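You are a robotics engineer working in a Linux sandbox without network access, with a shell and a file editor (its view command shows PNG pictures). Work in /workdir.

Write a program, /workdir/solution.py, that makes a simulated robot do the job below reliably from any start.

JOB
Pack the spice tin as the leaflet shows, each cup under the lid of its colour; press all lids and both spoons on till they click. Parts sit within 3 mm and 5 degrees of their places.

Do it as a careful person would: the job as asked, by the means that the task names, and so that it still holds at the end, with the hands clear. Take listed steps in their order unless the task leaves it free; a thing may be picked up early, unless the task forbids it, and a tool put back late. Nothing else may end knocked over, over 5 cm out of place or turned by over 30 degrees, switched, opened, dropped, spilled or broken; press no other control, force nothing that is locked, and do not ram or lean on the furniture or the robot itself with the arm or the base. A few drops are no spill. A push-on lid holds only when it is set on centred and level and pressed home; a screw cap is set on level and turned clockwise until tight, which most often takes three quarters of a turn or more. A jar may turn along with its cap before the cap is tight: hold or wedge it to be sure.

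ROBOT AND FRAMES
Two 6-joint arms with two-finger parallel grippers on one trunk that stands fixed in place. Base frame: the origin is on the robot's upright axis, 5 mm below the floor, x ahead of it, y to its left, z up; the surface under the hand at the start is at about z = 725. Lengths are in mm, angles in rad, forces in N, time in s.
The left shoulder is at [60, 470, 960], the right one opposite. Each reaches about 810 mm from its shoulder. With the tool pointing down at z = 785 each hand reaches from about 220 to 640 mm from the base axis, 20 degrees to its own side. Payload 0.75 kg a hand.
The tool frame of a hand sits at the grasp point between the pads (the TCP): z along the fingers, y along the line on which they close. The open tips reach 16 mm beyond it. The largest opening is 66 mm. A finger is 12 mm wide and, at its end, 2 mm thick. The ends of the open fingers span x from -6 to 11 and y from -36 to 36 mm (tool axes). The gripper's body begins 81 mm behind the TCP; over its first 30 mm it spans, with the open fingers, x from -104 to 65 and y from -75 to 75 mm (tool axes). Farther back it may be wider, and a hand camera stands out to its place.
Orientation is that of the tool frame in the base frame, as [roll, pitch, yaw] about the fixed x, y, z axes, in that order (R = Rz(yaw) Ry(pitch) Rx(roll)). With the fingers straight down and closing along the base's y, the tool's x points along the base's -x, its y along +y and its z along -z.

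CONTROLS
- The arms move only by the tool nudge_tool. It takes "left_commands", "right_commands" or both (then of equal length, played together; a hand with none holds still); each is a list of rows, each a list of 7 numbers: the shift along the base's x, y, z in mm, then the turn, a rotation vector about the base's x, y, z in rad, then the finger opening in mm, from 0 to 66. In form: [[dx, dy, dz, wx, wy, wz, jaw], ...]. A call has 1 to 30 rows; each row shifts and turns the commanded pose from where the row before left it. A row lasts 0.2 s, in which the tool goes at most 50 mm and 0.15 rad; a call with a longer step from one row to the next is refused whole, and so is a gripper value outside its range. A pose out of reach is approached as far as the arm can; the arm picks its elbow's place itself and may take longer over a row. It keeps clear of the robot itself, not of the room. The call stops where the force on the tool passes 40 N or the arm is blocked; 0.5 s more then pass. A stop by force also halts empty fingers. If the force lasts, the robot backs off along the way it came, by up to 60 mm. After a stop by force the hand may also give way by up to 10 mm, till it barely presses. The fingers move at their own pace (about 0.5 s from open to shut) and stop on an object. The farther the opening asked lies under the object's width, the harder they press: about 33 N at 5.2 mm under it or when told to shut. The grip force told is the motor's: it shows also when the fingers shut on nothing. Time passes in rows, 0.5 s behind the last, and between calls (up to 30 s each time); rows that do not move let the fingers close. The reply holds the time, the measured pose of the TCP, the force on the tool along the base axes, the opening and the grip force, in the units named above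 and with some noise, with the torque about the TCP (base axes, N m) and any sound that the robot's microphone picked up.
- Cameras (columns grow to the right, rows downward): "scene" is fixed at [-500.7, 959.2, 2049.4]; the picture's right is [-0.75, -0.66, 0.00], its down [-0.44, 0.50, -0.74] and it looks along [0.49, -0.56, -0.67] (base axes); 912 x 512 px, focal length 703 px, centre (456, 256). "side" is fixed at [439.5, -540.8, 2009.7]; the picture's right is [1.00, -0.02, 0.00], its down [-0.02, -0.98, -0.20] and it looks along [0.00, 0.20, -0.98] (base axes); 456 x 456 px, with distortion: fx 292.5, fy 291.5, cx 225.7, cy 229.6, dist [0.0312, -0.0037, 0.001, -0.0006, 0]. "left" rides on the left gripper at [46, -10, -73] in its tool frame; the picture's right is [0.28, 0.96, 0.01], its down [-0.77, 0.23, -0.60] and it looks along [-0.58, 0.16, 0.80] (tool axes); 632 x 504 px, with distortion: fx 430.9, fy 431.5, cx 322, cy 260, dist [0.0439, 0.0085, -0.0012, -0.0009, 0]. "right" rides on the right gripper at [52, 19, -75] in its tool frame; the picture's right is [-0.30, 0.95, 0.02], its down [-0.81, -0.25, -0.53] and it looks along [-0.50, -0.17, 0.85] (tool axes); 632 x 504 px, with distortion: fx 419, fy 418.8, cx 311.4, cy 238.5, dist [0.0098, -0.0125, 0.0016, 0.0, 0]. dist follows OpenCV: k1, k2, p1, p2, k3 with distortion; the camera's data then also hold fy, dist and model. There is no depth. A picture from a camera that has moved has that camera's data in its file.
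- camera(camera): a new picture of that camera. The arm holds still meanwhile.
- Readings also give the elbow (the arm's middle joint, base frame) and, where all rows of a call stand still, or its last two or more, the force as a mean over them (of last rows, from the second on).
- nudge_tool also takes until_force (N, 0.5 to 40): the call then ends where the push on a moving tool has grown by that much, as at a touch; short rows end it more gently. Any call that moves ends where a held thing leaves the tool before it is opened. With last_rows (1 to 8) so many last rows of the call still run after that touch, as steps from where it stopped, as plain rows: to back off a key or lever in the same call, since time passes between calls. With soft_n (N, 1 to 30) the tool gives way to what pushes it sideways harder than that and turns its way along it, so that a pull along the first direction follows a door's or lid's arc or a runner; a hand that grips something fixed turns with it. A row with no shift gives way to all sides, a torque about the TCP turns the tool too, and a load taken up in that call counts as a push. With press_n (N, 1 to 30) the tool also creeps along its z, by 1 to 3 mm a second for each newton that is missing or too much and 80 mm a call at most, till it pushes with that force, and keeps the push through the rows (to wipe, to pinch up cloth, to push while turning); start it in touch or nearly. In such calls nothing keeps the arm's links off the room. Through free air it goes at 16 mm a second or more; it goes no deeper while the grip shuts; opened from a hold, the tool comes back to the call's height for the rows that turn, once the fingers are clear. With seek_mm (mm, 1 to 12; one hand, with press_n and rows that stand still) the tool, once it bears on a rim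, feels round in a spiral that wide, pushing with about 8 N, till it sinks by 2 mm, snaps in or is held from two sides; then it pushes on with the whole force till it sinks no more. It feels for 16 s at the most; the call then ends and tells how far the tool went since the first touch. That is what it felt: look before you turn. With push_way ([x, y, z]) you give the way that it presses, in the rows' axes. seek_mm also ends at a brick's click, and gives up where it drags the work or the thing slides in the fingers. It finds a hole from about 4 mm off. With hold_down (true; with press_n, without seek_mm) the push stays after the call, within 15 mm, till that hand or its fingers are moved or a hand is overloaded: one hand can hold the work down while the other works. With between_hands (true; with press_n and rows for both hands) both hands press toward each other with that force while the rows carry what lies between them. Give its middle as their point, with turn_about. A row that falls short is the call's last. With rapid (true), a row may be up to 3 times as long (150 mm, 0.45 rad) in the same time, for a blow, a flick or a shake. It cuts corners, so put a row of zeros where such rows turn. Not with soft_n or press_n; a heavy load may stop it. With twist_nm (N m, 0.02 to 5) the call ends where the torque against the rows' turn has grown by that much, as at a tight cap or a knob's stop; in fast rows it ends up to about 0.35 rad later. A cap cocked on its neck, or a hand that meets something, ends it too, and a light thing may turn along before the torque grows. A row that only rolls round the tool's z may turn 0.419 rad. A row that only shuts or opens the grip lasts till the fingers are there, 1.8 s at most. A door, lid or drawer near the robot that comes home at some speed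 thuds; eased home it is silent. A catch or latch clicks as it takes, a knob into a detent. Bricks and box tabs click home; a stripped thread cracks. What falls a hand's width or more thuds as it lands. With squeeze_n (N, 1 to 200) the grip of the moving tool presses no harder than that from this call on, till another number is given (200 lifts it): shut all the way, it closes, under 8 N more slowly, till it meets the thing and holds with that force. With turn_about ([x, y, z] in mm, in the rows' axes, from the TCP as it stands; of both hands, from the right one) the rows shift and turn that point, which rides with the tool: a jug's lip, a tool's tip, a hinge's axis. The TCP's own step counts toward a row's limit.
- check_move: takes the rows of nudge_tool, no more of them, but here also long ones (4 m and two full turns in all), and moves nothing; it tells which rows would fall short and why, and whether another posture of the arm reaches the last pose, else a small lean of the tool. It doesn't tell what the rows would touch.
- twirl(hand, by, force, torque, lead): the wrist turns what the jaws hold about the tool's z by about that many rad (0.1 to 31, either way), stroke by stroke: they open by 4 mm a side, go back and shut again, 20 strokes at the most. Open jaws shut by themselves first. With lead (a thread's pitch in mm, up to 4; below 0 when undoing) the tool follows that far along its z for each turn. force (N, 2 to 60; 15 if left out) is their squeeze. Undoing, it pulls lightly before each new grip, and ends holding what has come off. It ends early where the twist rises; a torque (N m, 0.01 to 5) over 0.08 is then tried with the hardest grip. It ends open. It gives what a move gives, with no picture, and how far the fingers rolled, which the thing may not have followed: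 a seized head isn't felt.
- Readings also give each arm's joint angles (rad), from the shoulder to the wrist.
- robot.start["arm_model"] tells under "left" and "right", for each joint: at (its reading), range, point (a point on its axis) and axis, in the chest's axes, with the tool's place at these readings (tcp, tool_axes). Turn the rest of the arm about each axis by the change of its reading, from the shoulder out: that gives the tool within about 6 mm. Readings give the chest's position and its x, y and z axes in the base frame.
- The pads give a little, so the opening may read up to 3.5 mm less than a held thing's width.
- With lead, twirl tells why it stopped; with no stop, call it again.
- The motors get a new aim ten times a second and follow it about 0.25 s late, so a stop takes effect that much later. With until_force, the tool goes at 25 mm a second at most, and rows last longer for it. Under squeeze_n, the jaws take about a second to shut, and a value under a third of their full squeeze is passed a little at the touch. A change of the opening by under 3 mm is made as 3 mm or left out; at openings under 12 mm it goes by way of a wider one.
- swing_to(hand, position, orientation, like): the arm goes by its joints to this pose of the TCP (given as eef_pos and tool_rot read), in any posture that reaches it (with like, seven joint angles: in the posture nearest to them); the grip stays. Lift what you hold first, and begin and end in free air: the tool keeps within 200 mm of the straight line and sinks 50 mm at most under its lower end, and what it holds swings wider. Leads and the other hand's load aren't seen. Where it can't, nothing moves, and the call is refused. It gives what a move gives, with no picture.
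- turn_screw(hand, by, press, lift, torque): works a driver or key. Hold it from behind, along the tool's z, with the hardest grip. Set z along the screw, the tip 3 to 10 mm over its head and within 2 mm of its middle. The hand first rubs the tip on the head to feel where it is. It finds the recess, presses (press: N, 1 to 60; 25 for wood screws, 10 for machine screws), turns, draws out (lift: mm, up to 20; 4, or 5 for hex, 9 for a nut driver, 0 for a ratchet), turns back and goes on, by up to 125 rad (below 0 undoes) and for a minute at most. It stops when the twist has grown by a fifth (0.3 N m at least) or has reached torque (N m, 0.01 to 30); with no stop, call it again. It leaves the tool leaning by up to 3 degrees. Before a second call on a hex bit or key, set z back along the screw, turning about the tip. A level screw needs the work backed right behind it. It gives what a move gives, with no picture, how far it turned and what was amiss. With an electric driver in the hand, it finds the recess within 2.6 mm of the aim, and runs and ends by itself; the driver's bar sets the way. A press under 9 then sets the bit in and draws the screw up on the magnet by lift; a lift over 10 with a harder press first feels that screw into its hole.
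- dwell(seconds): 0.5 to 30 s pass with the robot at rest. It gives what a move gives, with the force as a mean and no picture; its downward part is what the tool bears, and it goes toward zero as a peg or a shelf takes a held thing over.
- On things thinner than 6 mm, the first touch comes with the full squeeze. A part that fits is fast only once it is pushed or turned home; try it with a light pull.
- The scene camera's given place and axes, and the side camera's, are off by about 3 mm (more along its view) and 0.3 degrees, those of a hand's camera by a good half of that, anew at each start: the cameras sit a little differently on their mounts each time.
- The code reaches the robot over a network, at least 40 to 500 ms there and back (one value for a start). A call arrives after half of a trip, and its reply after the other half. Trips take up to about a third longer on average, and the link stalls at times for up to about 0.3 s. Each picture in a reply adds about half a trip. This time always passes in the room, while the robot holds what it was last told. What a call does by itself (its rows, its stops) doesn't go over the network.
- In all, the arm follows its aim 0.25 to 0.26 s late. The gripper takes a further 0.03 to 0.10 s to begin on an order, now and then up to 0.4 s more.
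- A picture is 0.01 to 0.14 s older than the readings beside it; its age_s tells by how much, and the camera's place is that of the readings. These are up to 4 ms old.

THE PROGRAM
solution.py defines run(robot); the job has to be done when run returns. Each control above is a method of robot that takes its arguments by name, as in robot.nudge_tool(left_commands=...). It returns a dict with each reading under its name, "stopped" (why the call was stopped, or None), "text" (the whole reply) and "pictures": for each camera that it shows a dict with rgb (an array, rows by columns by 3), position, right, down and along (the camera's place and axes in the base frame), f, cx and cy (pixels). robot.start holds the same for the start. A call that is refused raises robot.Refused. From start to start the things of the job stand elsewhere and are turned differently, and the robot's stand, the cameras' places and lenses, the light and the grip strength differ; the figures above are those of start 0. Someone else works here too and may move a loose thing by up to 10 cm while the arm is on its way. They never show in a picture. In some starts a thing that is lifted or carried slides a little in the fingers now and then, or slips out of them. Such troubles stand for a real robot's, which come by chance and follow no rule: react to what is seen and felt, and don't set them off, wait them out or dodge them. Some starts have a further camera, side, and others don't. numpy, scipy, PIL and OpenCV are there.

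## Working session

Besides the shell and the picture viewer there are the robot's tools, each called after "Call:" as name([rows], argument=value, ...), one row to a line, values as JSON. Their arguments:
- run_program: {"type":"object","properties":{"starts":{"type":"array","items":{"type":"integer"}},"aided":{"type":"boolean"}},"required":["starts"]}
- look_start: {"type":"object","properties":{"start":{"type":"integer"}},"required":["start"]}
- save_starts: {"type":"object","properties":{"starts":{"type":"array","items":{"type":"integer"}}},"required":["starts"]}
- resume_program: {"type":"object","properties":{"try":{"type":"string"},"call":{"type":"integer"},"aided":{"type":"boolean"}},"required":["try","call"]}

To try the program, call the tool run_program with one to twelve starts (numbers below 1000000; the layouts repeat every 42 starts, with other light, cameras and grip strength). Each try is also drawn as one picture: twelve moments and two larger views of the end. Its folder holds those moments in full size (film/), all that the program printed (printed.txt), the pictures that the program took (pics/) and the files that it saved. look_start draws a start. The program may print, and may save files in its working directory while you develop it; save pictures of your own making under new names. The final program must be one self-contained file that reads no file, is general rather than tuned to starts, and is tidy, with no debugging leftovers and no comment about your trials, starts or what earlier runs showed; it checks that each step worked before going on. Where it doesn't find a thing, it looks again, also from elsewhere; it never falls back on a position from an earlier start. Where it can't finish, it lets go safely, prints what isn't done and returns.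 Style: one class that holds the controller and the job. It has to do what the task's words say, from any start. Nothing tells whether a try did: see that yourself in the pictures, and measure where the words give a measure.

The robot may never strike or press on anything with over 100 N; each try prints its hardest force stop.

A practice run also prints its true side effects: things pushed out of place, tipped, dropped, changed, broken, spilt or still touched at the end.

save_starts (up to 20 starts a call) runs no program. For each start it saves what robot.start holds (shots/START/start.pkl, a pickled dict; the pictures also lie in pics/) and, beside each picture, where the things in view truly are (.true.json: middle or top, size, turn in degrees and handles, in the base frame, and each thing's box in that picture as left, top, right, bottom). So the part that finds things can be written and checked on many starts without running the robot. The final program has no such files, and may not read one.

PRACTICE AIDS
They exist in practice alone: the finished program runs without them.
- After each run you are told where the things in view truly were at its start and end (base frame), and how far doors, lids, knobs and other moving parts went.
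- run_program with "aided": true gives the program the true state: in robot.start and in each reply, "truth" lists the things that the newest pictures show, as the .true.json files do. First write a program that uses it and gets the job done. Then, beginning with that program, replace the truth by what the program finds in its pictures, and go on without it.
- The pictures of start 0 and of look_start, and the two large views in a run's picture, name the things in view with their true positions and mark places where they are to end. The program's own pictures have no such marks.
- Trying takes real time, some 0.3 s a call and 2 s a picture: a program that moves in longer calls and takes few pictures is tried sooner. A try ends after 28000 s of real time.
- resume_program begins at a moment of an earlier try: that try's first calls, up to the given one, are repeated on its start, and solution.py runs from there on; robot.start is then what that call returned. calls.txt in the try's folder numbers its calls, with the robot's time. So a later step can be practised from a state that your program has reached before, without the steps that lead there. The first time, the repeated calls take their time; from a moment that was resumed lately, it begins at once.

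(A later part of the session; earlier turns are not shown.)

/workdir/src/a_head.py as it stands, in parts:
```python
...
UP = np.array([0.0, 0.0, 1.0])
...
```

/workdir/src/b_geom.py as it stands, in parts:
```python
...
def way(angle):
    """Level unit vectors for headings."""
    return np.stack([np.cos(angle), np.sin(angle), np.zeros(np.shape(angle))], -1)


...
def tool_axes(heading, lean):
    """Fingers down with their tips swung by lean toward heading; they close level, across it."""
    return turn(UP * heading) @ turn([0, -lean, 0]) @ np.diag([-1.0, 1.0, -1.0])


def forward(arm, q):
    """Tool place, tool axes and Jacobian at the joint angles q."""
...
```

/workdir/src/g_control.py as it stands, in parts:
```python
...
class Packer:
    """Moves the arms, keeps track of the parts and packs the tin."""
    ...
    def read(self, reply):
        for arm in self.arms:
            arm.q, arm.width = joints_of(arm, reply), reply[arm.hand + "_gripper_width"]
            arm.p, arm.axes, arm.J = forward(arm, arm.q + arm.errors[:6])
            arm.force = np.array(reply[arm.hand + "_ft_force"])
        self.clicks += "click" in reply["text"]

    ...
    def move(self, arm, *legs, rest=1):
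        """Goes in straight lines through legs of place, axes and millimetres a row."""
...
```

```bash
cd /workdir && cat src/g_control.py dev/x_fric.py dev/a_fric.py dev/build.py dev/off.py
```

```text
class Trouble(Exception):
    """A step did not work out."""


class Packer:
    """Moves the arms, keeps track of the parts and packs the tin."""

    def __init__(self, robot):
        self.robot = robot
        self.arms = self.right, self.left = [arm_of(robot.start, hand) for hand in HANDS]
        self.clicks = 0

    # ------------------------------------------------------------ the controller

    def read(self, reply):
        for arm in self.arms:
            arm.q, arm.width = joints_of(arm, reply), reply[arm.hand + "_gripper_width"]
            arm.p, arm.axes, arm.J = forward(arm, arm.q + arm.errors[:6])
            arm.force = np.array(reply[arm.hand + "_ft_force"])
        self.clicks += "click" in reply["text"]

    def send(self, arm, aims):
        """Leads the commanded pose through the given joint angles. False where the call was stopped."""
        rows, (p, R, _) = [], forward(arm, arm.aim)
        for aim in aims:
            at, axes, _ = forward(arm, aim)
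            step = np.r_[at - p, turn_of(axes @ R.T)]
            parts = 1 + int(max(norm(step[:3]) / 49, norm(step[3:]) / 0.145))
            rows += [(step / parts).tolist() + [float(arm.jaw)]] * parts
            p, R = at, axes
        arm.aim, arm.parked = aims[-1], False
        for first in range(0, len(rows), 30):
            reply = self.robot.nudge_tool(**{arm.hand + "_commands": rows[first:first + 30]})
            self.read(reply)
            if reply["stopped"]:
                arm.aim, arm.sense = arm.q, np.zeros(6)
                return False
        return True

    def follow(self, arm, path, rest=1):
        """Moves along joint angles, leading each joint by what its friction holds it back."""
        aims, q = [], arm.q
        spare = arm.aim - q - lead(arm, q, arm.sense)
        for goal in path:
            arm.sense = np.clip(arm.sense + (goal - q) / 0.0008, -1, 1)
            spare = spare * np.exp(-np.abs(goal - q) / 0.25)
            aims.append(goal + lead(arm, goal, arm.sense) + spare)
            q = goal
        return self.send(arm, aims + aims[-1:] * rest)

    def move(self, arm, *legs, rest=1):
        """Goes in straight lines through legs of place, axes and millimetres a row."""
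        path, q = [], arm.q + arm.errors[:6]
        for place, axes, pace in legs:
            p, R, _ = forward(arm, q)
            goal = inverse(arm, place, axes, q if norm(place - p) < 120 else posture(arm, place, axes))
            count = 1 + int(max(norm(place - p), 330 * np.abs(goal - q).max()) / pace)
            for share in np.arange(1, count) / count:
                path.append(inverse(arm, p + share * (place - p), turn(share * turn_of(axes @ R.T)) @ R,
                                    q + share * (goal - q), any_heading=True))
            path.append(goal)
            q = goal
        return self.follow(arm, [q - arm.errors[:6] for q in path], rest)

    def synchronise(self, arm):
        """Sets the commanded pose, which cannot be read, to a known one."""
        aim = arm.q + lead(arm, arm.q, arm.sense)
        p, R, _ = forward(arm, aim)
        try:
            self.read(self.robot.swing_to(hand=arm.hand, position=p.tolist(), like=np.insert(aim, 2, 0).tolist(),
                                          orientation=Rotation.from_matrix(R).as_euler("xyz").tolist()))
            arm.aim = aim
        except self.robot.Refused:
            pass
import pickle
def run(robot):
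    P=Packer(robot);P.read(robot.start);log=[];rng=np.random.default_rng(1)
    for a,s in zip(P.arms,(1,-1)):
        P.move(a,(a.p*[1,1,0]+[-40,0,1080],a.axes,45),(a.shoulder+300*way(s*.45)+UP*120,tool_axes(s*.45,0),45));P.synchronise(a)
    for a,s in zip(P.arms,(1,-1)):
        for r,lean in ((250,0),(350,0),(450,0),(520,0),(560,0),(585,0),(620,.3),(645,.3),(660,.6),(700,.6),(515,.6),(400,.6),(300,.6)):
            h=s*rng.uniform(.75,.95);p=a.shoulder*[1,1,0]+r*way(h)+UP*865;R=tool_axes(h+(rng.uniform(-1,1) if lean==0 else 0),lean)
            def note(tag,t): log.append((a.hand,r,lean,tag,a.p-t,turn_of(a.axes@R.T),a.aim-a.q,a.sense.copy(),a.q,a.J,a.force))
            P.move(a,(p+UP*30,R,45),(p,R,10),rest=2);note('arr',p)
            for i in range(2): P.move(a,(p-UP*3*(i+1),R,5));note('c%d'%i,p-UP*3*(i+1))
            P.move(a,(p-UP*36,R,6));note('down',p-UP*36)
            for i in range(2): P.move(a,(p-UP*(33-3*i),R,5));note('u%d'%i,p-UP*(33-3*i))
            P.move(a,(p,R,6));note('up',p)
        P.move(a,(a.shoulder+300*way(s*.45)+UP*120,tool_axes(s*.45,0),45))
    pickle.dump(log,open('log.pkl','wb'))
exec(open('/workdir/dev/off.py').read())
runs=sorted(glob.glob('/workdir/runs/*/log.pkl'))[-int(sys.argv[1]):];ims=[];A=[]
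for f in runs:
    L=pickle.load(open(f,'rb'));A+=L
    for j in range(6):
        ser=[]
        for h in HANDS:
            for sg in (1,-1):
                E=[e for e in L if e[0]==h and e[7][j]*sg>.99 and e[3] in ('arr','down','up')]
                ser.append(([e[1] for e in E],[e[6][j]*1e3 for e in E]))
        ims.append(panel(ser,f.split('/')[-2]+' j%d'%j,line=False))
for tag in dict.fromkeys(e[3] for e in A):
    E=[e for e in A if e[3]==tag];D=np.array([[e[4]@way(hd),e[4]@way(hd+np.pi/2),e[4][2],norm(e[5][:2])*1e3] for e in E for hd in [e[8][0]*(1 if e[0]=='right' else -1)]])
    print(tag,'mean',D.mean(0),'sd',D.std(0),'max',abs(D).max(0))
    ims.append(panel([([e[1] for e in E],D[:,i]) for i in range(3)],tag+' rad(b) tan(r) z(g)',line=False))
grid(ims,6)
import sys,glob
s=''.join(open(f).read() for f in sorted(glob.glob('/workdir/src/*.py')))
for f in sys.argv[1:]: s+='\n\n'+open('/workdir/dev/'+f).read()
open('/workdir/solution.py','w').write(s);compile(s,'solution.py','exec')
import sys,pickle,glob,time,copy;sys.path.insert(0,'/workdir/dev')
import numpy as np
np.set_printoptions(precision=2,suppress=True,linewidth=200)
from plot import *
for f in sorted(glob.glob('/workdir/src/*.py')): exec(compile(open(f).read(),f,'exec'))
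def load6(st):
    L=pickle.load(open(f'/workdir/runs/006_start{st}/log.pkl','rb'));S=L[0][2]
    arms={h:arm_of(S,h) for h in HANDS};V=[]
    errs,pts=pickle.load(open(f'/workdir/v/cal{st}.pkl','rb'))
    for h,e in zip(HANDS,errs):
        a=arms[h];a.errors=e.copy();a.errors[6:9]+=a.eye-turn(e[9:])@a.eye
    T={}
    for i,e in enumerate(L[1:]):
        n,k,r=e[:3]
        if n=='camera':
            h=k['camera']
            if h not in arms or (st==0 and i<52): continue
            v=view_of(r['pictures'][h],arms[h]);hide_fingers(v,3);T.update({t['name']:t for t in r.get('truth',[])});v.call=i+1;V.append(v)
        elif 'left_eef_pos' in r:
            for h,a in arms.items(): a.q=joints_of(a,r);a.width=r[h+'_gripper_width']
    return T,arms,V
def draw(v,things,k=1,outline=None):
    im=cv2.resize((v.rgb*(0.6+0.4*v.clear[...,None])).clip(0,255).astype(np.uint8),None,fx=k,fy=k,interpolation=cv2.INTER_CUBIC)
    for t in things:
        o=t.kind.outline if outline is None else outline
        P=t.at+t.size*o[:,:3]@t.axes.T
        f=(np.cross(o[:,3:6]@t.axes.T,t.axes[:,2])*(v.C-P)).sum(1)>0
        for u in project(v,P-np.outer(f*o[:,6]*t.size,t.axes[:,2])): cv2.circle(im,tuple((((u+.5)*k-.5)*8).round().astype(int)),7,(0,255,255),-1,cv2.LINE_AA,3)
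    return im
def crop(v,t,n=380,outline=None):
    u=project(v,t.at+UP*t.kind.height/2);r=1.3*t.kind.radius*v.K[0,0]/((t.at-v.C)@v.R[:,2]);k=n/2/r
    w=copy.copy(v);M=np.array([[k,0,n/2-k*u[0]],[0,k,n/2-k*u[1]],[0,0,1]]);w.K=M@v.K
    w.rgb=cv2.warpAffine(v.rgb,M[:2],(n,n),flags=cv2.INTER_CUBIC);w.clear=cv2.warpAffine(v.clear,M[:2],(n,n))
    return draw(w,[t],outline=outline)
```

```bash
cd /workdir && cat src/c_calib.py src/d_vision.py src/e_parts.py
```

```text
# ---------------------------------------------------------------- calibration

def find_features(view):
    sift = cv2.SIFT_create(1200, contrastThreshold=0.012, enable_precise_upscale=True)
    spots, looks = sift.detectAndCompute(view.rgb.mean(2).astype(np.uint8), view.clear)
    small = [i for i, spot in enumerate(spots) if spot.size < 10]
    view.spots, view.looks, view.matches = np.zeros((0, 2)), np.zeros((0, 128), np.float32), {}
    if small:
        view.spots = (np.array([spots[i].pt for i in small]) - view.K[:2, 2]) / np.diag(view.K)[:2]
        view.looks = np.sqrt(looks[small] / np.maximum(looks[small].sum(1, keepdims=True), 1))


def match_features(a, b):
    """Pairs of indices of the features that two views have in common."""
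    nothing = np.zeros((0, 2), int)
    if min(len(a.spots), len(b.spots)) < 15:
        return nothing
    alike, each = a.looks @ b.looks.T, np.arange(len(a.spots))
    best = np.argpartition(-alike, 1, axis=1)[:, :2]
    apart = np.sqrt(np.maximum(2 - 2 * alike[each[:, None], best], 0))
    pairs = np.c_[each, best[:, 0]][(apart[:, 0] < 0.78 * apart[:, 1]) & (alike.argmax(0)[best[:, 0]] == each)]
    if len(pairs) < 15:
        return nothing
    fits = cv2.findEssentialMat(a.spots[pairs[:, 0]], b.spots[pairs[:, 1]], np.eye(3), cv2.RANSAC, 0.99, 0.003)[1]
    return pairs[fits[:, 0] > 0] if fits is not None and fits.sum() >= 12 else nothing


def feature_tracks(views):
    """For each sighting of a shared feature: its view, its feature and its place in the view."""
    for view in views:
        if not hasattr(view, "spots"):
            find_features(view)
    first = np.cumsum([0] + [len(view.spots) for view in views])
    links = []
    for i, view in enumerate(views):
        for j in range(i):
            if j not in view.matches:
                view.matches[j] = match_features(view, views[j])
            links.append(view.matches[j] + [first[i], first[j]])
    links = np.vstack(links)
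    graph = sparse.coo_matrix((np.ones(len(links)), links.T), shape=(first[-1], first[-1]))
    track = connected_components(graph, directed=False)[1]
    shared = np.bincount(track)[track] >= 2
    return (np.repeat(np.arange(len(views)), np.diff(first))[shared],
            np.unique(track[shared], return_inverse=True)[1], np.vstack([v.spots for v in views])[shared])


def block_rows(blocks, columns, count):
    """A sparse matrix with one block in each row of blocks."""
    n, height, width = blocks.shape
    return sparse.bsr_matrix((blocks, columns, np.arange(n + 1)), shape=(n * height, count * width)).tocsr()


def calibrate(arms, views):
    """Fits the joints' zeros and the cameras' brackets to the views. Returns the points seen."""
    seen_in, track, spots = feature_tracks(views)
    count, size = track.max() + 1, 12 * len(arms)
    prior = np.r_[np.tile(np.repeat([0.008, 0.04, 1.7, 0.003], 3), len(arms)),
                  np.tile(np.repeat([0.15, 0.0005], 3), len(views))] ** -2.0
    trust = np.ones(len(track))
    for pixels in (60, 40, 25, 15, 10, 6, 4, 2.5, 1.5, 1, 0.8, 0.7, 0.6, 0.6, 0.6, 0.6):
        C, R = np.array([v.C for v in views])[seen_in], np.array([v.R for v in views])[seen_in]
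        rays = np.einsum("nij,nj->ni", R, np.c_[spots, np.ones(len(spots))])
        rays /= norm(rays)[:, None]
        across = (np.eye(3) - rays[:, :, None] * rays[:, None]) * (trust[:, None, None] + 1e-6)
        normal, pull = np.tile(1e-12 * np.eye(3), (count, 1, 1)), np.zeros((count, 3, 1))
        np.add.at(normal, track, across)
        np.add.at(pull, track, across @ C[:, :, None])
        points = np.linalg.solve(normal, pull)[:, :, 0]
        reach = points[track] - C
        local = np.einsum("ni,nij->nj", reach, R)
        depth = np.clip(local[:, 2], 50, 900)
        miss = 400 * (spots - local[:, :2] / depth[:, None])
        trust = (300 / depth) ** 2 / (1 + (norm(miss) / pixels) ** 2) ** 2
        weight = (depth == local[:, 2]) / (1 + (norm(miss) / pixels) ** 2) / max(0.3, pixels / 10)
        slope = np.zeros((len(track), 2, 3))
        slope[:, 0, 0] = slope[:, 1, 1] = 1
        slope[:, :, 2] = -local[:, :2] / depth[:, None]
        slope = (400 * weight / depth)[:, None, None] * slope @ R.transpose(0, 2, 1)
        by_view = block_rows(np.concatenate([-slope, np.cross(slope, reach[:, None])], 2), seen_in, len(views))
        by_point = block_rows(slope, track, count)
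        firm = np.tile(1e-9 * np.eye(3), (count, 1, 1))
        np.add.at(firm, track, slope.transpose(0, 2, 1) @ slope)
        spread = np.linalg.inv(firm)
        tie = by_view.T @ by_point
        lean_on, rest = tie @ block_rows(spread, np.arange(count), count), (miss * weight[:, None]).ravel()
        chain = np.zeros((6 * len(views), len(prior)))
        for i, view in enumerate(views):
            carry, at = np.eye(6), 12 * HANDS.index(view.arm.hand)
            carry[:3, 3:] = np.cross(np.eye(3), view.C - view.p).T
            chain[6 * i:6 * i + 6, at:at + 12] = carry @ np.c_[view.J, np.kron(np.eye(2), view.axes)]
            chain[6 * i:6 * i + 6, size + 6 * i:size + 6 * i + 6] = carry
        state = np.concatenate([arm.errors for arm in arms] + [view.slop for view in views])
        state += np.linalg.solve(chain.T @ (by_view.T @ by_view - lean_on @ tie.T).toarray() @ chain + np.diag(prior),
                                 chain.T @ (by_view.T @ rest - lean_on @ (by_point.T @ rest)) - prior * state)
        for arm, errors in zip(arms, state[:size].reshape(-1, 12)):
            arm.errors = errors
        for view, slop in zip(views, state[size:].reshape(-1, 6)):
            view.slop = slop
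            pose_view(view)
    sure = (np.bincount(track, norm(miss) < 1) >= 3) & (np.trace(spread, axis1=1, axis2=2) < 4 ** 2)
    return points[sure]


# ---------------------------------------------------------------- outlines
# An outline has one row for each point of an edge: place, tangent, and the depth of the side below it.
# Where that side faces the camera, its lower edge is the one that stands out.

def ring(radius, height, side=0.0, x=0.0):
    angles = np.linspace(0, 2 * np.pi, int(14 * np.sqrt(radius)), endpoint=False)
    return np.c_[radius * way(angles) + [x, 0, height], way(angles + np.pi / 2), np.full(len(angles), side)]


def line(a, b, side=0.0, pitch=2.0):
    a, along = np.array(a, float), np.subtract(b, a)
    count = max(1, int(norm(along) / pitch))
    shares = (np.arange(count)[:, None] + 0.5) / count
    return np.c_[a + shares * along, np.tile(np.r_[along / norm(along), side], (count, 1))]


def box(x0, x1, y0, y1, height, side=0.0, pitch=2.0):
    corners = [(x0, y0, height), (x1, y0, height), (x1, y1, height), (x0, y1, height)]
    return np.vstack([line(corners[i - 1], corners[i], side, pitch) for i in range(4)])


def edge_profiles(view, outline, thing, reach, tin):
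    """Edge strength across a thing's outline, and how its points move with the thing's pose and size."""
    offsets, tangents = thing.size * outline[:, :3] @ thing.axes.T, outline[:, 3:6] @ thing.axes.T
    facing = (np.cross(tangents, thing.axes[:, 2]) * (view.C - thing.at - offsets)).sum(1) > 0
    offsets = offsets - np.outer(facing * outline[:, 6] * thing.size, thing.axes[:, 2])
    points = thing.at + offsets
    across = np.cross(points - view.C, tangents)
    across /= norm(across)[:, None]
    pixels = project(view, points)
    normal = (project(view, points + 0.1 * tangents) - pixels) @ [[0, 1], [-1, 0]]
    normal /= norm(normal)[:, None] + 1e-9
    across *= ((project(view, points + 0.1 * across) - pixels) * normal).sum(1, keepdims=True) / 0.1
    colours, seen = sample(view, pixels[:, None] + np.arange(-2 * reach, 2 * reach + 1)[:, None] / 2 * normal[:, None])
    strength = norm(cv2.filter2D(colours, -1, np.array([[-1, -2, -2, 0, 2, 2, 1]]) / 9)) * seen
    use = seen[:, 2 * reach]
    if tin is not None:
        rise = np.maximum(tin.at[2] + tin.kind.height * tin.size - points[:, 2:], 0) / (view.C[2] - points[:, 2:])
        use &= norm((points + rise * (view.C - points) - tin.at)[:, :2]) < BORE * tin.size - 0.5
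    slope = np.c_[across, np.cross(offsets, across), (across * offsets).sum(1)]
    return strength[use], slope[use]


def fit(views, thing, slack, outline=None, tin=None):
    """Moves a thing onto its edges in the views. slack: how far its place, turn and size may be off.

    Returns the share of its visible outline that lies on edges, and how many outlines' worth was visible.
    """
    outline = thing.kind.outline if outline is None else outline
    slack, state, random = np.array(slack, float), np.zeros(7), np.random.default_rng(0)
    at, axes, size, reach = thing.at, thing.axes, thing.size, 24
    steps = np.arange(-2 * reach, 2 * reach + 1) / 2
    for spread, blur in ((1.0, 2.0), (0.45, 1.2), (0.2, 0.7), (0, 1.5), (0, 1.0), (0, 0.7), (0, 0.6)):
        strength, slope = map(np.vstack, zip(*[edge_profiles(view, outline, thing, reach, tin) for view in views]))
        if len(slope) < 12:
            return 0.0, 0.0
        each, slope = np.arange(len(slope)), slope * slack
        stands_out = strength / (cv2.blur(strength, (19, 1)) + 2.0)
        if spread:
            tries = np.vstack([np.zeros(7), spread * random.normal(size=(1200, 7))])
            index = np.clip(2 * (tries @ slope.T + reach) + 0.5, 0, 4 * reach).astype(int)
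            score = cv2.GaussianBlur(stands_out, (0, 1), 2 * blur)[each, index].mean(1)
            state += tries[np.argmax(score - 0.004 * ((state + tries) ** 2).sum(1))]
        else:
            below, above = np.roll(strength, 1, 1), np.roll(strength, -1, 1)
            peaks = stands_out * (strength > below) * (strength >= above)
            best = np.argmax(peaks * np.exp(-0.5 * (steps / 1.5 / blur) ** 2), 1)
            miss = steps[best] + (0.25 * (above - below) / (np.abs(2 * strength - below - above) + 1e-6))[each, best]
            weight = np.minimum(peaks[each, best], 1.5) ** 2 / (1 + (miss / blur) ** 2) ** 2 / 2
            state += np.linalg.solve(slope.T * weight @ slope + np.eye(7), slope.T @ (weight * miss) - state)
        change = state * slack
        thing.at, thing.axes, thing.size = at + change[:3], turn(change[3:6]) @ axes, size * (1 + change[6])
    return np.mean((np.abs(miss) < 1) & (peaks[each, best] > 0.9)), len(slope) / len(outline)


def from_above(views, middle, half, step, heading=0.0):
    """Each view's colours and weights on a level grid whose columns run toward heading."""
    count = 2 * int(half / step) + 1
    span = step * np.c_[way(heading), way(heading + np.pi / 2)]
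    corner, cells = middle - span.sum(1) * (count // 2), np.arange(count, dtype=np.float32)
    for view in views:
        H, flags = view.K @ view.R.T @ np.c_[span, corner - view.C], cv2.WARP_INVERSE_MAP
        seen = cv2.warpPerspective(view.clear, H, (count, count), flags=flags | cv2.INTER_NEAREST)
        seen = cv2.erode(seen, np.ones((3, 3))) * (H[2, 0] * cells + H[2, 1] * cells[:, None] + H[2, 2] > 0)
        if seen.any():
            u, v, height = np.r_[(view.C - corner) @ span / step, view.C[2] - middle[2]].astype(np.float32)
            apart = (cells * step - u) ** 2 + (cells[:, None] * step - v) ** 2 + height ** 2
            yield (cv2.warpPerspective(view.rgb, H, (count, count), flags=flags | cv2.INTER_LINEAR),
                   seen * (height ** 2 / apart) ** 2 * 300 / height)


def edge_field(views, middle, half, step, heading=0.0):
    """Edges on a level grid, with their doubled angles as two layers; a third tells what is in sight."""
    total = np.zeros((2 * int(half / step) + 1,) * 2 + (3,), np.float32)
    for colours, weight in from_above(views, middle, half, step, heading):
        gx, gy = (cv2.Sobel(colours, -1, *order, scale=1 / 8) for order in ((1, 0), (0, 1)))
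        xx, yy, xy = (cv2.transform(a * b, np.ones((1, 3))) for a, b in ((gx, gx), (gy, gy), (gx, gy)))
        share = weight / (xx + yy + 0.5 * cv2.blur(xx + yy, (5, 5)) + 9)
        total += cv2.merge([(xx - yy) * share, 2 * xy * share, weight])
    return total / (total[..., 2:] + 0.02)


def scan(field, outline, step, headings=(0.0,)):
    """For each cell of a field, how well an outline fits there, and at which heading."""
    best, which, half = np.full(field.shape[:2], -1.0), np.zeros(field.shape[:2]), int(norm(outline[:, :2]).max() / step) + 2
    for heading in headings:
        kernel, angles = np.zeros((2 * half + 1, 2 * half + 1, 3), np.float32), 2 * (heading_of(outline[:, 3:]) + heading)
        column, row, _ = (outline[:, :3] @ turn(UP * heading).T / step + half).round().astype(int).T
        np.add.at(kernel, (row, column), np.c_[-np.cos(angles), -np.sin(angles), np.ones(len(angles))] / len(angles))
        a, b, seen = (cv2.filter2D(field[..., i], -1, kernel[..., i], borderType=cv2.BORDER_CONSTANT) for i in range(3))
        score = (a + b) / np.sqrt(np.maximum(seen, 0.3))
        which[score > best] = heading
        best = np.maximum(best, score)
    return best, which


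def detect(views, kind, size, middle, half, count=1):
    """The likeliest places for things of a kind that stand at the height of middle, best first."""
    step, top, found = kind.step, middle + UP * kind.mark[0, 2] * size, []
    score, heading = scan(edge_field(views, top, half + kind.radius, step), kind.mark * size, step, kind.headings)
    cells = (np.arange(len(score)) - len(score) // 2) * step
    score[np.hypot(cells, cells[:, None]) > half] = -1
    for _ in range(count):
        row, column = np.unravel_index(score.argmax(), score.shape)
        found.append(Record(kind=kind, size=size, at=middle + [cells[column], cells[row], 0],
                            axes=turn(UP * heading[row, column]), score=score[row, column]))
        score[np.hypot(cells - cells[column], cells[:, None] - cells[row]) < 0.7 * kind.radius] = -1
    return [thing for thing in found if thing.score > 0.1]


def colour_of(views, thing):
    """Logarithm of a thing's colour, from the views that look most steeply at it."""
    spots = thing.at + thing.size * thing.kind.patch[:, :3] @ thing.axes.T
    steep = sorted(views, key=lambda view: (thing.at[2] - view.C[2]) / norm(thing.at - view.C))
    colours = np.vstack([colour[seen] for colour, seen in (sample(view, project(view, spots[None])) for view in steep)])
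    return np.log(np.median(colours[:3 * len(spots)], 0) + 15) if len(colours) else np.zeros(3)


# ---------------------------------------------------------------- the parts at their usual size
# outline: all edges that are fitted; mark: the level edges that are searched for; patch: where the colour is read.

BORE = 83.5
TIN = Record(radius=86.5, height=58.0, step=2.0, headings=[0.0], mark=ring(86.0, 58.0),
             outline=np.vstack([ring(86.5, 58.0), ring(BORE, 58.0)]))
CUP = Record(radius=26.9, height=36.0, step=1.0, headings=[0.0], mark=ring(24.0, 36.0), patch=ring(9.0, 27.0),
             outline=np.vstack([ring(24.0, 36.0), ring(26.9, 36.0)]))
LID = Record(radius=26.5, height=19.0, step=1.0, headings=[0.0], mark=ring(26.7, 6.0), patch=ring(20.0, 7.0),
             outline=np.vstack([ring(26.5, 7.0, 2.0), ring(6.3, 18.5)]))
CLIPS = np.vstack([box(-7, 7, y - 1.5, y + 1.5, 18.0, 4.0) for y in (-56, -44, 44, 56)])
GLASS = Record(radius=91.0, height=35.0, step=2.0, headings=[0.0], mark=np.vstack([ring(73, 14), ring(88.5, 14)]),
               outline=np.vstack([ring(73.0, 14.0), ring(88.0, 14.0), ring(12.0, 33.5, 19.5), CLIPS]))
SPOON_EDGES = np.vstack([box(-38, 12, -4, 4, 6.0), ring(12.0, 9.0, x=22.0), ring(9.5, 9.0, x=22.0)])
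SPOON = Record(radius=38.0, height=9.0, step=1.0, headings=np.arange(0, 2 * np.pi, np.pi / 45),
               mark=SPOON_EDGES, outline=SPOON_EDGES, patch=line((-35, 0, 6), (8, 0, 6)))
```

```bash
cd /workdir && ls runs runs/012_start0 | head -60; head -c 3000 runs/012_start0/calls.txt; cat dev/lib0.py dev/plot.py
```

```text
runs:
003_start4
004_start0
005_start0
006_start0
006_start12
006_start5
007_start0
009_start0
010_start0
011_start0
012_start0
012_start12
012_start9

runs/012_start0:
calls.txt
film
film.png
log.pkl
pics
printed.txt
solution.py
1 7.3 s nudge_tool
2 13.4 s nudge_tool
3 14.5 s swing_to
4 21.6 s nudge_tool
5 26.9 s nudge_tool
6 28.4 s swing_to
7 35.3 s nudge_tool
8 36.1 s nudge_tool
9 37.2 s nudge_tool
10 47.5 s nudge_tool
11 54.0 s nudge_tool
12 60.6 s nudge_tool
13 67.1 s nudge_tool
14 73.7 s nudge_tool
15 80.2 s nudge_tool
16 86.8 s nudge_tool
17 93.3 s nudge_tool
18 95.3 s nudge_tool
19 103.8 s nudge_tool
20 110.3 s nudge_tool
21 116.9 s nudge_tool
22 123.4 s nudge_tool
23 128.4 s nudge_tool
24 131.2 s nudge_tool
25 137.7 s nudge_tool
26 144.3 s nudge_tool
27 150.8 s nudge_tool
28 156.6 s nudge_tool
29 158.8 s nudge_tool
30 165.3 s nudge_tool
31 171.9 s nudge_tool
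32 178.4 s nudge_tool
33 180.4 s nudge_tool
34 188.5 s nudge_tool
35 195.2 s nudge_tool
36 201.7 s nudge_tool
37 204.3 s nudge_tool
38 211.9 s nudge_tool
39 218.5 s nudge_tool
40 225.1 s nudge_tool
41 226.8 s nudge_tool
42 234.5 s nudge_tool
43 241.1 s nudge_tool
44 245.2 s nudge_tool
45 253.2 s nudge_tool
46 259.7 s nudge_tool
47 266.3 s nudge_tool
48 271.2 s nudge_tool
49 280.2 s nudge_tool
50 286.8 s nudge_tool
51 293.3 s nudge_tool
52 299.9 s nudge_tool
53 306.4 s nudge_tool
54 313.0 s nudge_tool
55 319.6 s nudge_tool
56 322.7 s nudge_tool
57 331.4 s nudge_tool
58 337.9 s nudge_tool
59 344.5 s nudge_tool
60 351.1 s nudge_tool
61 357.6 s nudge_tool
62 364.2 s nudge_tool
63 364.9 s nudge_tool
64 368.3 s nudge_tool
65 374.9 s nudge_tool
66 381.4 s nudge_tool
67 388.0 s nudge_tool
68 394.5 s nudge_tool
69 401.1 s nudge_tool
70 407.6 s nudge_tool
71 411.4 s nudge_tool
72 415.1 s nudge_tool
73 421.7 s nudge_tool
74 428.2 s nudge_tool
75 434.8 s nudge_tool
76 441.3 s nudge_tool
77 447.9 s nudge_tool
78 454.4 s nudge_tool
79 458.6 s nudge_tool
80 467.6 s nudge_tool
81 474.1 s nudge_tool
82 480.7 s nudge_tool
83 487.4 s nudge_tool
84 493.9 s nudge_tool
85 500.6 s nudge_tool
86 503.1 s nudge_tool
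87 510.6 s nudge_tool
88 517.1 s nudge_tool
89 521.1 s nudge_tool
90 530.6 s nudge_tool
91 537.2 s nudge_tool
92 543.7 s nudge_tool
93 550.3 s nudge_tool
94 556.8 s nudge_tool
95 563.4 s nudge_tool
96 570.0 s nudge_tool
97 574.9 s nudge_tool
98 583.8 s nudge_tool
99 590.4 s nudge_tool
100 595.2 s nudge_tool
101 603.7 s nudge_tool
102 610.3 s nudge_tool
103 616.2 s nudge_tool
104 617.9 s nudge_tool
105 620.3 s nudge_tool
106 626.8 s nudge_tool
107 628.3 s nudge_tool
108 637.4 s nudge_tool
109 644.0 s nudge_tool
110 650.5 s nudge_tool
111 657.1 s nudge_tool
112 660.8 s nudge_tool
113 666.8 s nudge_tool
114 673.4 s nudge_tool
115 679.7 s nudge_tool
116 689.2 s nudge_tool
117 695.8 s nudge_tool
118 702.4 s nudge_tool
119 708.9 s nudge_tool
120 715.5 s nudge_tool
121 722.2 s nudge_tool
122 728.9 s nudge_tool
123 735.5 s nudge_tool
124 738.2 s nudge_tool
125 747.1 s nudge_tool
126 753.6 s nudge_tool
127 760.2 s nudge_tool
128 766.7 s nudge_tool
129 773.3 s nudge_tool
130 780.0 s nudge_tool
131 786.6 s nudge_tool
132 787.4 s nudge_tool
133 795.0 s nudge_tool
134 801.6 s nudge_tool
135 808.1 s nudge_tool
136 810.5 s nudge_tool
137import numpy as np, pickle, time, os, cv2
from scipy.spatial.transform import Rotation as Rot
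def rv(v): return Rot.from_rotvec(v).as_matrix()
def vr(R): return Rot.from_matrix(R).as_rotvec()
J6=[0,1,3,4,5,6]
class Kin:
    def __init__(s,start,h):
        m=start['arm_model'][h];c=np.array(start['chest position']);A=np.array(start['chest axes'])
        s.q0=np.array(m['at'])[J6];s.P=np.array(m['point'])[J6]+c
        s.A=np.array(m['axis'])[J6];s.A/=np.linalg.norm(s.A,axis=1)[:,None]
        s.p0=np.array(m['tcp'])+c;s.R0=Rot.from_matrix(np.array(m['tool_axes']).T).as_matrix()
        s.rng=np.array(m['range'])[J6]
    def fk(s,q,jac=False):
        R=np.eye(3);t=np.zeros(3);ax=[];pt=[]
        for a,p,d in zip(s.A,s.P,q-s.q0):
            ax.append(R@a);pt.append(R@p+t)
            r=rv(a*d);t=t+R@(p-r@p);R=R@r
        p=R@s.p0+t;R=R@s.R0
        if jac:
            ax=np.array(ax);pt=np.array(pt)
            return p,R,np.vstack([np.cross(ax,p-pt).T,ax.T])
        return p,R
    def ik(s,p,R,q):
        q=q.copy();W=np.array([1,1,1,300,300,300.])
        for i in range(100):
            a,B,J=s.fk(q,True);e=np.r_[p-a,vr(R@B.T)]*W
            if np.linalg.norm(e)<1e-3: return q
            J=J*W[:,None];d=np.linalg.solve(J.T@J+4*np.eye(6),J.T@e)
            q+=d*min(1,0.3/np.abs(d).max());q[2]=max(q[2],0.3)
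        return None
def toolR(head,tilt=0,roll=0):
    return rv([0,0,head])@rv([0,-tilt,0])@np.diag([-1.,1,-1])@rv([0,0,roll])
class Dev:
    def __init__(s,robot):
        s.robot=robot;s.r=robot.start;s.log=[('start',{},{k:v for k,v in robot.start.items()},None)]
        s.K={h:Kin(robot.start,h) for h in ('left','right')}
        s.qc={h:s.K[h].q0.copy() for h in s.K};s.jaw={h:66 for h in s.K}
        s.T={t['name']:t for t in s.r.get('truth',[])}
    def call(s,name,**k):
        q=getattr(s.robot,name)(**k)
        s.log.append((name,k,q,{h:v.copy() for h,v in s.qc.items()}))
        if 'left_eef_pos' in q: s.r=q
        if q.get('stopped'): print('STOP',len(s.log),q['stopped'])
        if 'sound' in q['text']: print('SOUND',len(s.log),[l for l in q['text'].split('\n') if 'sound' in l])
        if q.get('truth'): s.T.update({t['name']:t for t in q['truth']})
        return q
    def pose(s,h): return np.array(s.r[h+'_eef_pos']),Rot.from_euler('xyz',s.r[h+'_tool_rot']).as_matrix()
    def q(s,h): return np.array(s.r[h+'_joint angles'])[J6]
    def path(s,h,qs,**k):
        rows=[];p,R=s.K[h].fk(s.qc[h])
        for q in qs:
            a,B=s.K[h].fk(q);rows.append([*(a-p),*vr(B@R.T),s.jaw[h]]);p,R=a,B
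        for i in range(0,len(rows),30):
            s.qc[h]=qs[min(len(qs),i+30)-1].copy()
            out=s.call('nudge_tool',**{h+'_commands':[[float(x) for x in r] for r in rows[i:i+30]]},**k)
        return out
    def go(s,h,p,R,step=30,hold=1,**k):
        a,B=s.K[h].fk(s.qc[h]);p=np.array(p,float);w=vr(R@B.T)
        n=int(max(1,np.ceil(np.linalg.norm(p-a)/step),np.ceil(np.linalg.norm(w)/0.12)))
        qs=[];q=s.qc[h]
        for i in range(1,n+1):
            q=s.K[h].ik(a+(p-a)*i/n,rv(w*i/n)@B,q)
            if q is None or (q<s.K[h].rng[:,0]).any() or (q>s.K[h].rng[:,1]).any(): print('no ik',h,p);return None
            qs.append(q)
        return s.path(h,qs+[q]*hold,**k)
    def cam(s,c): return s.call('camera',camera=c)['pictures'][c]
    def save(s): pickle.dump(s.log,open('log.pkl','wb'))
import numpy as np,cv2
COL=[(200,0,0),(0,0,220),(0,150,0),(200,0,200),(0,150,200),(0,0,0),(200,150,0)]
def panel(series,title='',w=300,h=220,line=True):
    im=np.full((h,w,3),255,np.uint8)
    X=np.concatenate([np.asarray(s[0],float) for s in series]);Y=np.concatenate([np.asarray(s[1],float) for s in series])
    x0,x1,y0,y1=np.nanmin(X),np.nanmax(X)+1e-9,np.nanmin(Y),np.nanmax(Y)+1e-9
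    f=lambda x,y:(int(40+(x-x0)/(x1-x0)*(w-50)),int(h-20-(y-y0)/(y1-y0)*(h-40)))
    cv2.rectangle(im,f(x0,y0),f(x1,y1),(180,180,180))
    if y0<0<y1: cv2.line(im,f(x0,0),f(x1,0),(200,200,200))
    if x0<0<x1: cv2.line(im,f(0,y0),f(0,y1),(200,200,200))
    for s,c in zip(series,COL*9):
        P=[f(x,y) for x,y in zip(*s) if np.isfinite(y)]
        for p in P: cv2.circle(im,p,2 if len(P)<300 else 1,c,-1)
        if line: cv2.polylines(im,[np.array(P)],False,c)
    for t,p in (('%.3g'%y1,(0,25)),('%.3g'%y0,(0,h-20)),('%.3g'%x0,(35,h-5)),('%.3g'%x1,(w-45,h-5)),(title,(50,12))): cv2.putText(im,t,p,0,0.38,(0,0,0),1,cv2.LINE_AA)
    return im
def grid(ims,cols,fn='/workdir/v/a.png',rgb=False):
    h=max(m.shape[0] for m in ims);w=max(m.shape[1] for m in ims)
    ims=[cv2.copyMakeBorder(m,0,h-m.shape[0],0,w-m.shape[1],cv2.BORDER_CONSTANT) for m in ims]
    ims=list(ims)+[ims[0]*0]*(-len(ims)%cols)
    g=np.vstack([np.hstack(ims[i:i+cols]) for i in range(0,len(ims),cols)])
    cv2.imwrite(fn,g[...,::-1] if rgb else g)
```

```bash
cd /workdir && cat > dev/t3.py <<'E'
exec(open('/workdir/dev/off.py').read())
S=pickle.load(open('/workdir/shots/0/start.pkl','rb'))
print({k:v for k,v in S.items() if k not in('pictures','arm_model','text')})
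class R: start=S
P=Packer(R);P.read(S)
def send(arm,aims):
    for a in aims:
        p,Rr,_=forward(arm,a);print(a,p,Rr[:,2])
P.send=send
for a,s in zip(P.arms,(1,-1)):
    print(a.q,a.p,a.limits,a.straight)
    P.move(a,(a.p*[1,1,0]+[-40,0,1080],a.axes,45),(a.shoulder+300*way(s*.45)+UP*120,tool_axes(s*.45,0),45))
E
python dev/t3.py
```

```text
{'stopped': None, 'clock': 0.0, 'left_eef_pos': [449.1, 271.3, 965.8], 'left_tool_rot': [3.135, -0.012, 3.14], 'left_ft_force': [-0.3, -0.4, -0.4], 'left_moment': [0.03, -0.02, 0.0], 'left_gripper_width': 65.9, 'left_finger_force': 0.0, 'left_joint angles': [0.471, 0.302, 0.0, 1.48, 0.0, 1.374, 0.469], 'left_elbow': [190.0, 402.9, 1229.0], 'right_eef_pos': [338.0, -108.0, 1046.8], 'right_tool_rot': [-3.131, -0.007, -3.141], 'right_ft_force': [-0.5, -0.9, 0.0], 'right_moment': [-0.01, 0.03, 0.01], 'right_gripper_width': 65.9, 'right_finger_force': 0.1, 'right_joint angles': [0.916, 0.356, 0.0, 1.127, 0.0, 1.67, 0.915], 'right_elbow': [156.9, -343.0, 1221.0], 'chest position': [0.0, -0.1, 960.2], 'chest axes': [[1.0, -0.0003, 0.0], [0.0003, 1.0, 0.0], [0.0, 0.0, 1.0]]}
[ 0.92  0.36  1.13 -0.    1.67  0.91] [ 338.08 -107.9  1046.84] [[-2.95 -1.72  0.45 -2.95 -1.73 -2.95]
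 [ 2.95  1.12  3.01  2.95  2.1   2.95]] 0.19600123068437125
[0.91 0.36 1.13 0.09 1.55 0.62] [ 337.46 -107.89 1047.23] [-0.01 -0.01 -1.  ]
[0.91 0.36 1.12 0.17 1.43 0.33] [ 336.98 -107.63 1047.15] [-0.02 -0.   -1.  ]
[0.91 0.36 1.12 0.25 1.31 0.04] [ 336.87 -107.83 1047.86] [-0.02 -0.   -1.  ]
[ 0.91  0.36  1.12  0.33  1.2  -0.25] [ 336.82 -108.08 1048.57] [-0.02  0.   -1.  ]
[ 0.9   0.37  1.12  0.42  1.08 -0.54] [ 336.77 -108.33 1049.28] [-0.02  0.   -1.  ]
[ 0.9   0.37  1.12  0.5   0.96 -0.83] [ 336.72 -108.58 1049.99] [-0.02  0.01 -1.  ]
[ 0.9   0.37  1.12  0.58  0.84 -1.12] [ 336.67 -108.83 1050.69] [-0.02  0.01 -1.  ]
[ 0.9   0.37  1.12  0.67  0.73 -1.41] [ 336.63 -109.09 1051.4 ] [-0.02  0.01 -1.  ]
[ 0.89  0.37  1.12  0.75  0.61 -1.7 ] [ 336.58 -109.35 1052.11] [-0.02  0.01 -1.  ]
[ 0.89  0.37  1.12  0.83  0.49 -1.99] [ 336.54 -109.61 1052.82] [-0.02  0.01 -1.  ]
[ 0.89  0.37  1.12  0.91  0.37 -2.28] [ 336.5  -109.88 1053.52] [-0.02  0.02 -1.  ]
[ 0.89  0.37  1.12  1.    0.26 -2.57] [ 336.46 -110.15 1054.23] [-0.02  0.02 -1.  ]
[ 0.88  0.37  1.12  1.08  0.14 -2.86] [ 336.43 -110.42 1054.94] [-0.02  0.02 -1.  ]
[ 0.88  0.37  1.12  1.16  0.02 -2.96] [ 336.45 -110.73 1055.62] [-0.02  0.02 -1.  ]
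[ 0.88  0.37  1.12  1.24 -0.1  -2.96] [ 336.62 -111.14 1056.28] [-0.02  0.03 -1.  ]
[ 0.88  0.37  1.12  1.33 -0.24 -2.96] [ 336.96 -111.68 1056.92] [-0.02  0.03 -1.  ]
[ 0.88  0.37  1.12  1.41 -0.37 -2.96] [ 337.39 -112.29 1057.56] [-0.02  0.03 -1.  ]
[ 0.87  0.37  1.12  1.49 -0.51 -2.96] [ 337.89 -112.95 1058.19] [-0.02  0.03 -1.  ]
[ 0.87  0.37  1.12  1.57 -0.64 -2.96] [ 338.43 -113.64 1058.81] [-0.02  0.04 -1.  ]
[ 0.87  0.37  1.13  1.66 -0.78 -2.96] [ 338.98 -114.35 1059.43] [-0.03  0.04 -1.  ]
[ 0.87  0.37  1.13  1.74 -0.92 -2.96] [ 339.55 -115.07 1060.05] [-0.03  0.04 -1.  ]
[ 0.86  0.37  1.13  1.82 -1.06 -2.96] [ 340.08 -115.76 1060.66] [-0.03  0.04 -1.  ]
[ 0.86  0.38  1.13  1.9  -1.2  -2.96] [ 340.19 -116.14 1061.3 ] [-0.03  0.04 -1.  ]
[ 0.86  0.38  1.13  1.99 -1.34 -2.96] [ 340.3  -116.52 1061.93] [-0.03  0.05 -1.  ]
[ 0.86  0.38  1.13  2.07 -1.48 -2.96] [ 340.41 -116.9  1062.56] [-0.03  0.05 -1.  ]
[ 0.85  0.38  1.13  2.15 -1.62 -2.96] [ 340.52 -117.28 1063.2 ] [-0.03  0.05 -1.  ]
[ 0.85  0.38  1.13  2.23 -1.74 -2.96] [ 340.45 -117.54 1063.87] [-0.03  0.05 -1.  ]
[ 0.85  0.38  1.12  2.32 -1.74 -2.96] [ 337.25 -115.55 1065.09] [-0.03  0.06 -1.  ]
[ 0.8   0.38  1.06  0.86 -1.73 -2.96] [ 322.81 -112.49 1080.85] [-0.04  0.1  -0.99]
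[ 0.81  0.36  1.17  0.78 -1.74 -2.96] [ 346.64 -130.91 1083.38] [-0.01  0.1  -1.  ]
[ 0.81  0.35  1.24  0.74 -1.66 -2.96] [ 361.54 -144.29 1083.71] [-0.    0.09 -1.  ]
[ 0.82  0.34  1.3   0.72 -1.57 -2.96] [ 373.35 -156.28 1083.83] [ 0.01  0.09 -1.  ]
[ 0.82  0.34  1.35  0.71 -1.46 -2.96] [ 383.26 -167.5  1083.81] [ 0.01  0.09 -1.  ]
[ 0.83  0.33  1.4   0.71 -1.35 -2.96] [ 391.85 -178.22 1083.68] [ 0.02  0.08 -1.  ]
[ 0.83  0.33  1.44  0.72 -1.24 -2.96] [ 399.42 -188.6  1083.45] [ 0.02  0.08 -1.  ]
[ 0.83  0.32  1.49  0.74 -1.12 -2.96] [ 406.17 -198.74 1083.14] [ 0.03  0.08 -1.  ]
[ 0.84  0.32  1.53  0.76 -1.   -2.96] [ 412.24 -208.7  1082.74] [ 0.03  0.07 -1.  ]
[ 0.84  0.32  1.57  0.79 -0.87 -2.96] [ 417.71 -218.54 1082.26] [ 0.03  0.07 -1.  ]
[ 0.85  0.31  1.61  0.82 -0.75 -2.96] [ 422.66 -228.29 1081.71] [ 0.04  0.07 -1.  ]
[ 0.85  0.31  1.65  0.85 -0.62 -2.96] [ 427.13 -237.98 1081.09] [ 0.04  0.06 -1.  ]
[ 0.85  0.31  1.68  0.89 -0.5  -2.96] [ 431.17 -247.64 1080.4 ] [ 0.04  0.06 -1.  ]
[ 0.86  0.31  1.72  0.93 -0.37 -2.96] [ 434.81 -257.28 1079.65] [ 0.04  0.06 -1.  ]
[ 0.86  0.31  1.76  0.98 -0.24 -2.96] [ 438.06 -266.92 1078.84] [ 0.04  0.05 -1.  ]
[ 0.87  0.31  1.79  1.03 -0.11 -2.96] [ 440.94 -276.57 1077.97] [ 0.04  0.05 -1.  ]
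[ 0.87  0.31  1.83  1.08  0.03 -2.96] [ 443.69 -286.22 1076.3 ] [ 0.04  0.05 -1.  ]
[ 0.87  0.32  1.86  1.13  0.16 -2.96] [ 446.58 -295.86 1072.81] [ 0.04  0.04 -1.  ]
[ 0.88  0.33  1.9   1.18  0.3  -2.96] [ 449.56 -305.51 1067.57] [ 0.02  0.04 -1.  ]
[ 0.88  0.33  1.93  1.24  0.43 -2.96] [ 451.62 -315.3  1064.33] [ 0.02  0.04 -1.  ]
[ 0.88  0.34  1.97  1.29  0.57 -2.96] [ 452.8  -325.23 1063.17] [ 0.02  0.04 -1.  ]
[ 0.22  0.58  1.18  0.26  1.04 -0.27] [ 361.69 -241.57 1189.35] [-0.23  0.61 -0.75]
[ 0.22  0.58  1.18  0.26  1.04 -0.27] [ 361.69 -241.57 1189.35] [-0.23  0.61 -0.75]
[0.47 0.3  1.48 0.   1.37 0.47] [449.06 271.39 965.88] [[-2.95 -1.72  0.45 -2.95 -1.73 -2.95]
 [ 2.95  1.12  3.01  2.95  2.1   2.95]] 0.1960204610446692
[0.49 0.29 1.47 0.85 1.85 0.49] [449.96 274.28 975.23] [ 0.   -0.01 -1.  ]
[0.5  0.28 1.47 1.63 2.1  0.31] [450.27 275.77 979.09] [ 0.01 -0.02 -1.  ]
[0.51 0.28 1.46 2.27 2.1  0.03] [450.96 278.06 982.47] [ 0.01 -0.03 -1.  ]
[ 0.52  0.27  1.49  2.46  2.1  -0.02] [447.45 272.64 988.61] [ 0.02 -0.04 -1.  ]
[0.53 0.26 1.49 2.66 2.1  0.09] [446.92 272.94 993.25] [ 0.03 -0.06 -1.  ]
[0.54 0.29 1.45 2.69 2.1  0.43] [452.24 282.48 983.65] [-0.   -0.07 -1.  ]
[0.56 0.25 1.49 2.56 2.1  0.59] [ 446.25  274.52 1002.12] [ 0.04 -0.08 -1.  ]
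[0.57 0.26 1.47 2.72 2.1  1.  ] [ 449.56  281.47 1002.17] [ 0.03 -0.09 -1.  ]
[0.58 0.24 1.52 2.68 2.1  0.9 ] [ 442.03  270.92 1014.24] [ 0.05 -0.1  -0.99]
[0.6  0.24 1.49 2.73 2.1  1.04] [ 445.46  278.29 1016.15] [ 0.05 -0.12 -0.99]
[0.61 0.23 1.52 2.89 2.1  0.68] [ 441.92  274.24 1022.44] [ 0.06 -0.13 -0.99]
[0.62 0.21 1.55 2.63 2.1  1.51] [ 435.89  267.39 1031.44] [ 0.08 -0.14 -0.99]
[0.63 0.24 1.5  2.96 2.1  0.35] [ 445.06  280.54 1020.13] [ 0.05 -0.15 -0.99]
[0.65 0.21 1.52 2.96 2.1  0.57] [ 440.22  277.54 1035.66] [ 0.08 -0.16 -0.98]
[0.65 0.24 1.49 2.96 2.1  0.26] [ 445.42  283.72 1024.77] [ 0.05 -0.17 -0.98]
[ 0.67  0.22  1.48  2.96  2.1  -0.21] [ 445.99  289.78 1036.59] [ 0.07 -0.19 -0.98]
[0.68 0.14 1.72 2.79 2.1  0.06] [ 403.2   240.56 1071.31] [ 0.15 -0.19 -0.97]
[ 0.69  0.23  1.49  2.96  2.1  -0.72] [ 445.97  291.3  1037.3 ] [ 0.06 -0.21 -0.98]
[ 0.7   0.19  1.52  2.96  2.1  -0.2 ] [ 439.93  287.54 1053.46] [ 0.1  -0.22 -0.97]
[0.71 0.18 1.53 2.88 2.1  0.44] [ 438.08  287.42 1058.8 ] [ 0.1  -0.23 -0.97]
[0.73 0.18 1.54 2.55 2.1  1.13] [ 436.05  287.2  1064.23] [ 0.11 -0.24 -0.96]
[ 0.99  0.27  2.   -2.96  2.1   2.96] [ 345.42  230.88 1119.54] [ 0.02 -0.48 -0.88]
[ 1.03  0.3   2.01 -2.96  2.1   2.15] [ 343.78  233.68 1122.13] [-0.01 -0.51 -0.86]
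[ 1.07  0.32  2.02 -2.96  2.1   1.38] [ 341.66  236.11 1124.99] [-0.03 -0.55 -0.84]
[ 1.1   0.35  2.03 -2.96  2.1   0.63] [ 339.17  238.22 1128.03] [-0.06 -0.57 -0.82]
[ 1.08  0.32  2.04 -2.96  2.1  -0.04] [ 338.05  237.86 1130.01] [-0.03 -0.56 -0.83]
[ 1.06  0.3   2.02 -2.96  2.1  -0.61] [ 341.81  237.87 1128.05] [-0.01 -0.54 -0.84]
[ 1.04  0.29  2.01 -2.96  2.1  -1.03] [ 344.21  237.   1126.26] [ 0.01 -0.52 -0.85]
[ 0.72  0.19  1.41 -2.42  2.1   2.96] [ 454.15  318.46 1052.32] [ 0.1  -0.24 -0.97]
[ 0.69  0.19  1.35 -1.8   2.1   2.96] [ 460.09  329.62 1046.7 ] [ 0.1  -0.21 -0.97]
[ 0.67  0.21  1.31 -1.55  2.1   2.96] [ 465.18  337.38 1034.61] [ 0.08 -0.19 -0.98]
[ 0.66  0.22  1.27 -1.44  2.1   2.96] [ 468.89  345.37 1026.65] [ 0.07 -0.18 -0.98]
[ 0.64  0.22  1.23 -1.38  2.1   2.96] [ 471.64  353.38 1021.93] [ 0.07 -0.17 -0.98]
[ 1.92  0.3   0.43 -2.96  2.1   2.96] [438.96 533.03 834.28] [-0.01 -0.99 -0.11]
[ 1.92  0.3   0.43 -2.96  2.1   2.96] [438.96 533.03 834.28] [-0.01 -0.99 -0.11]
```

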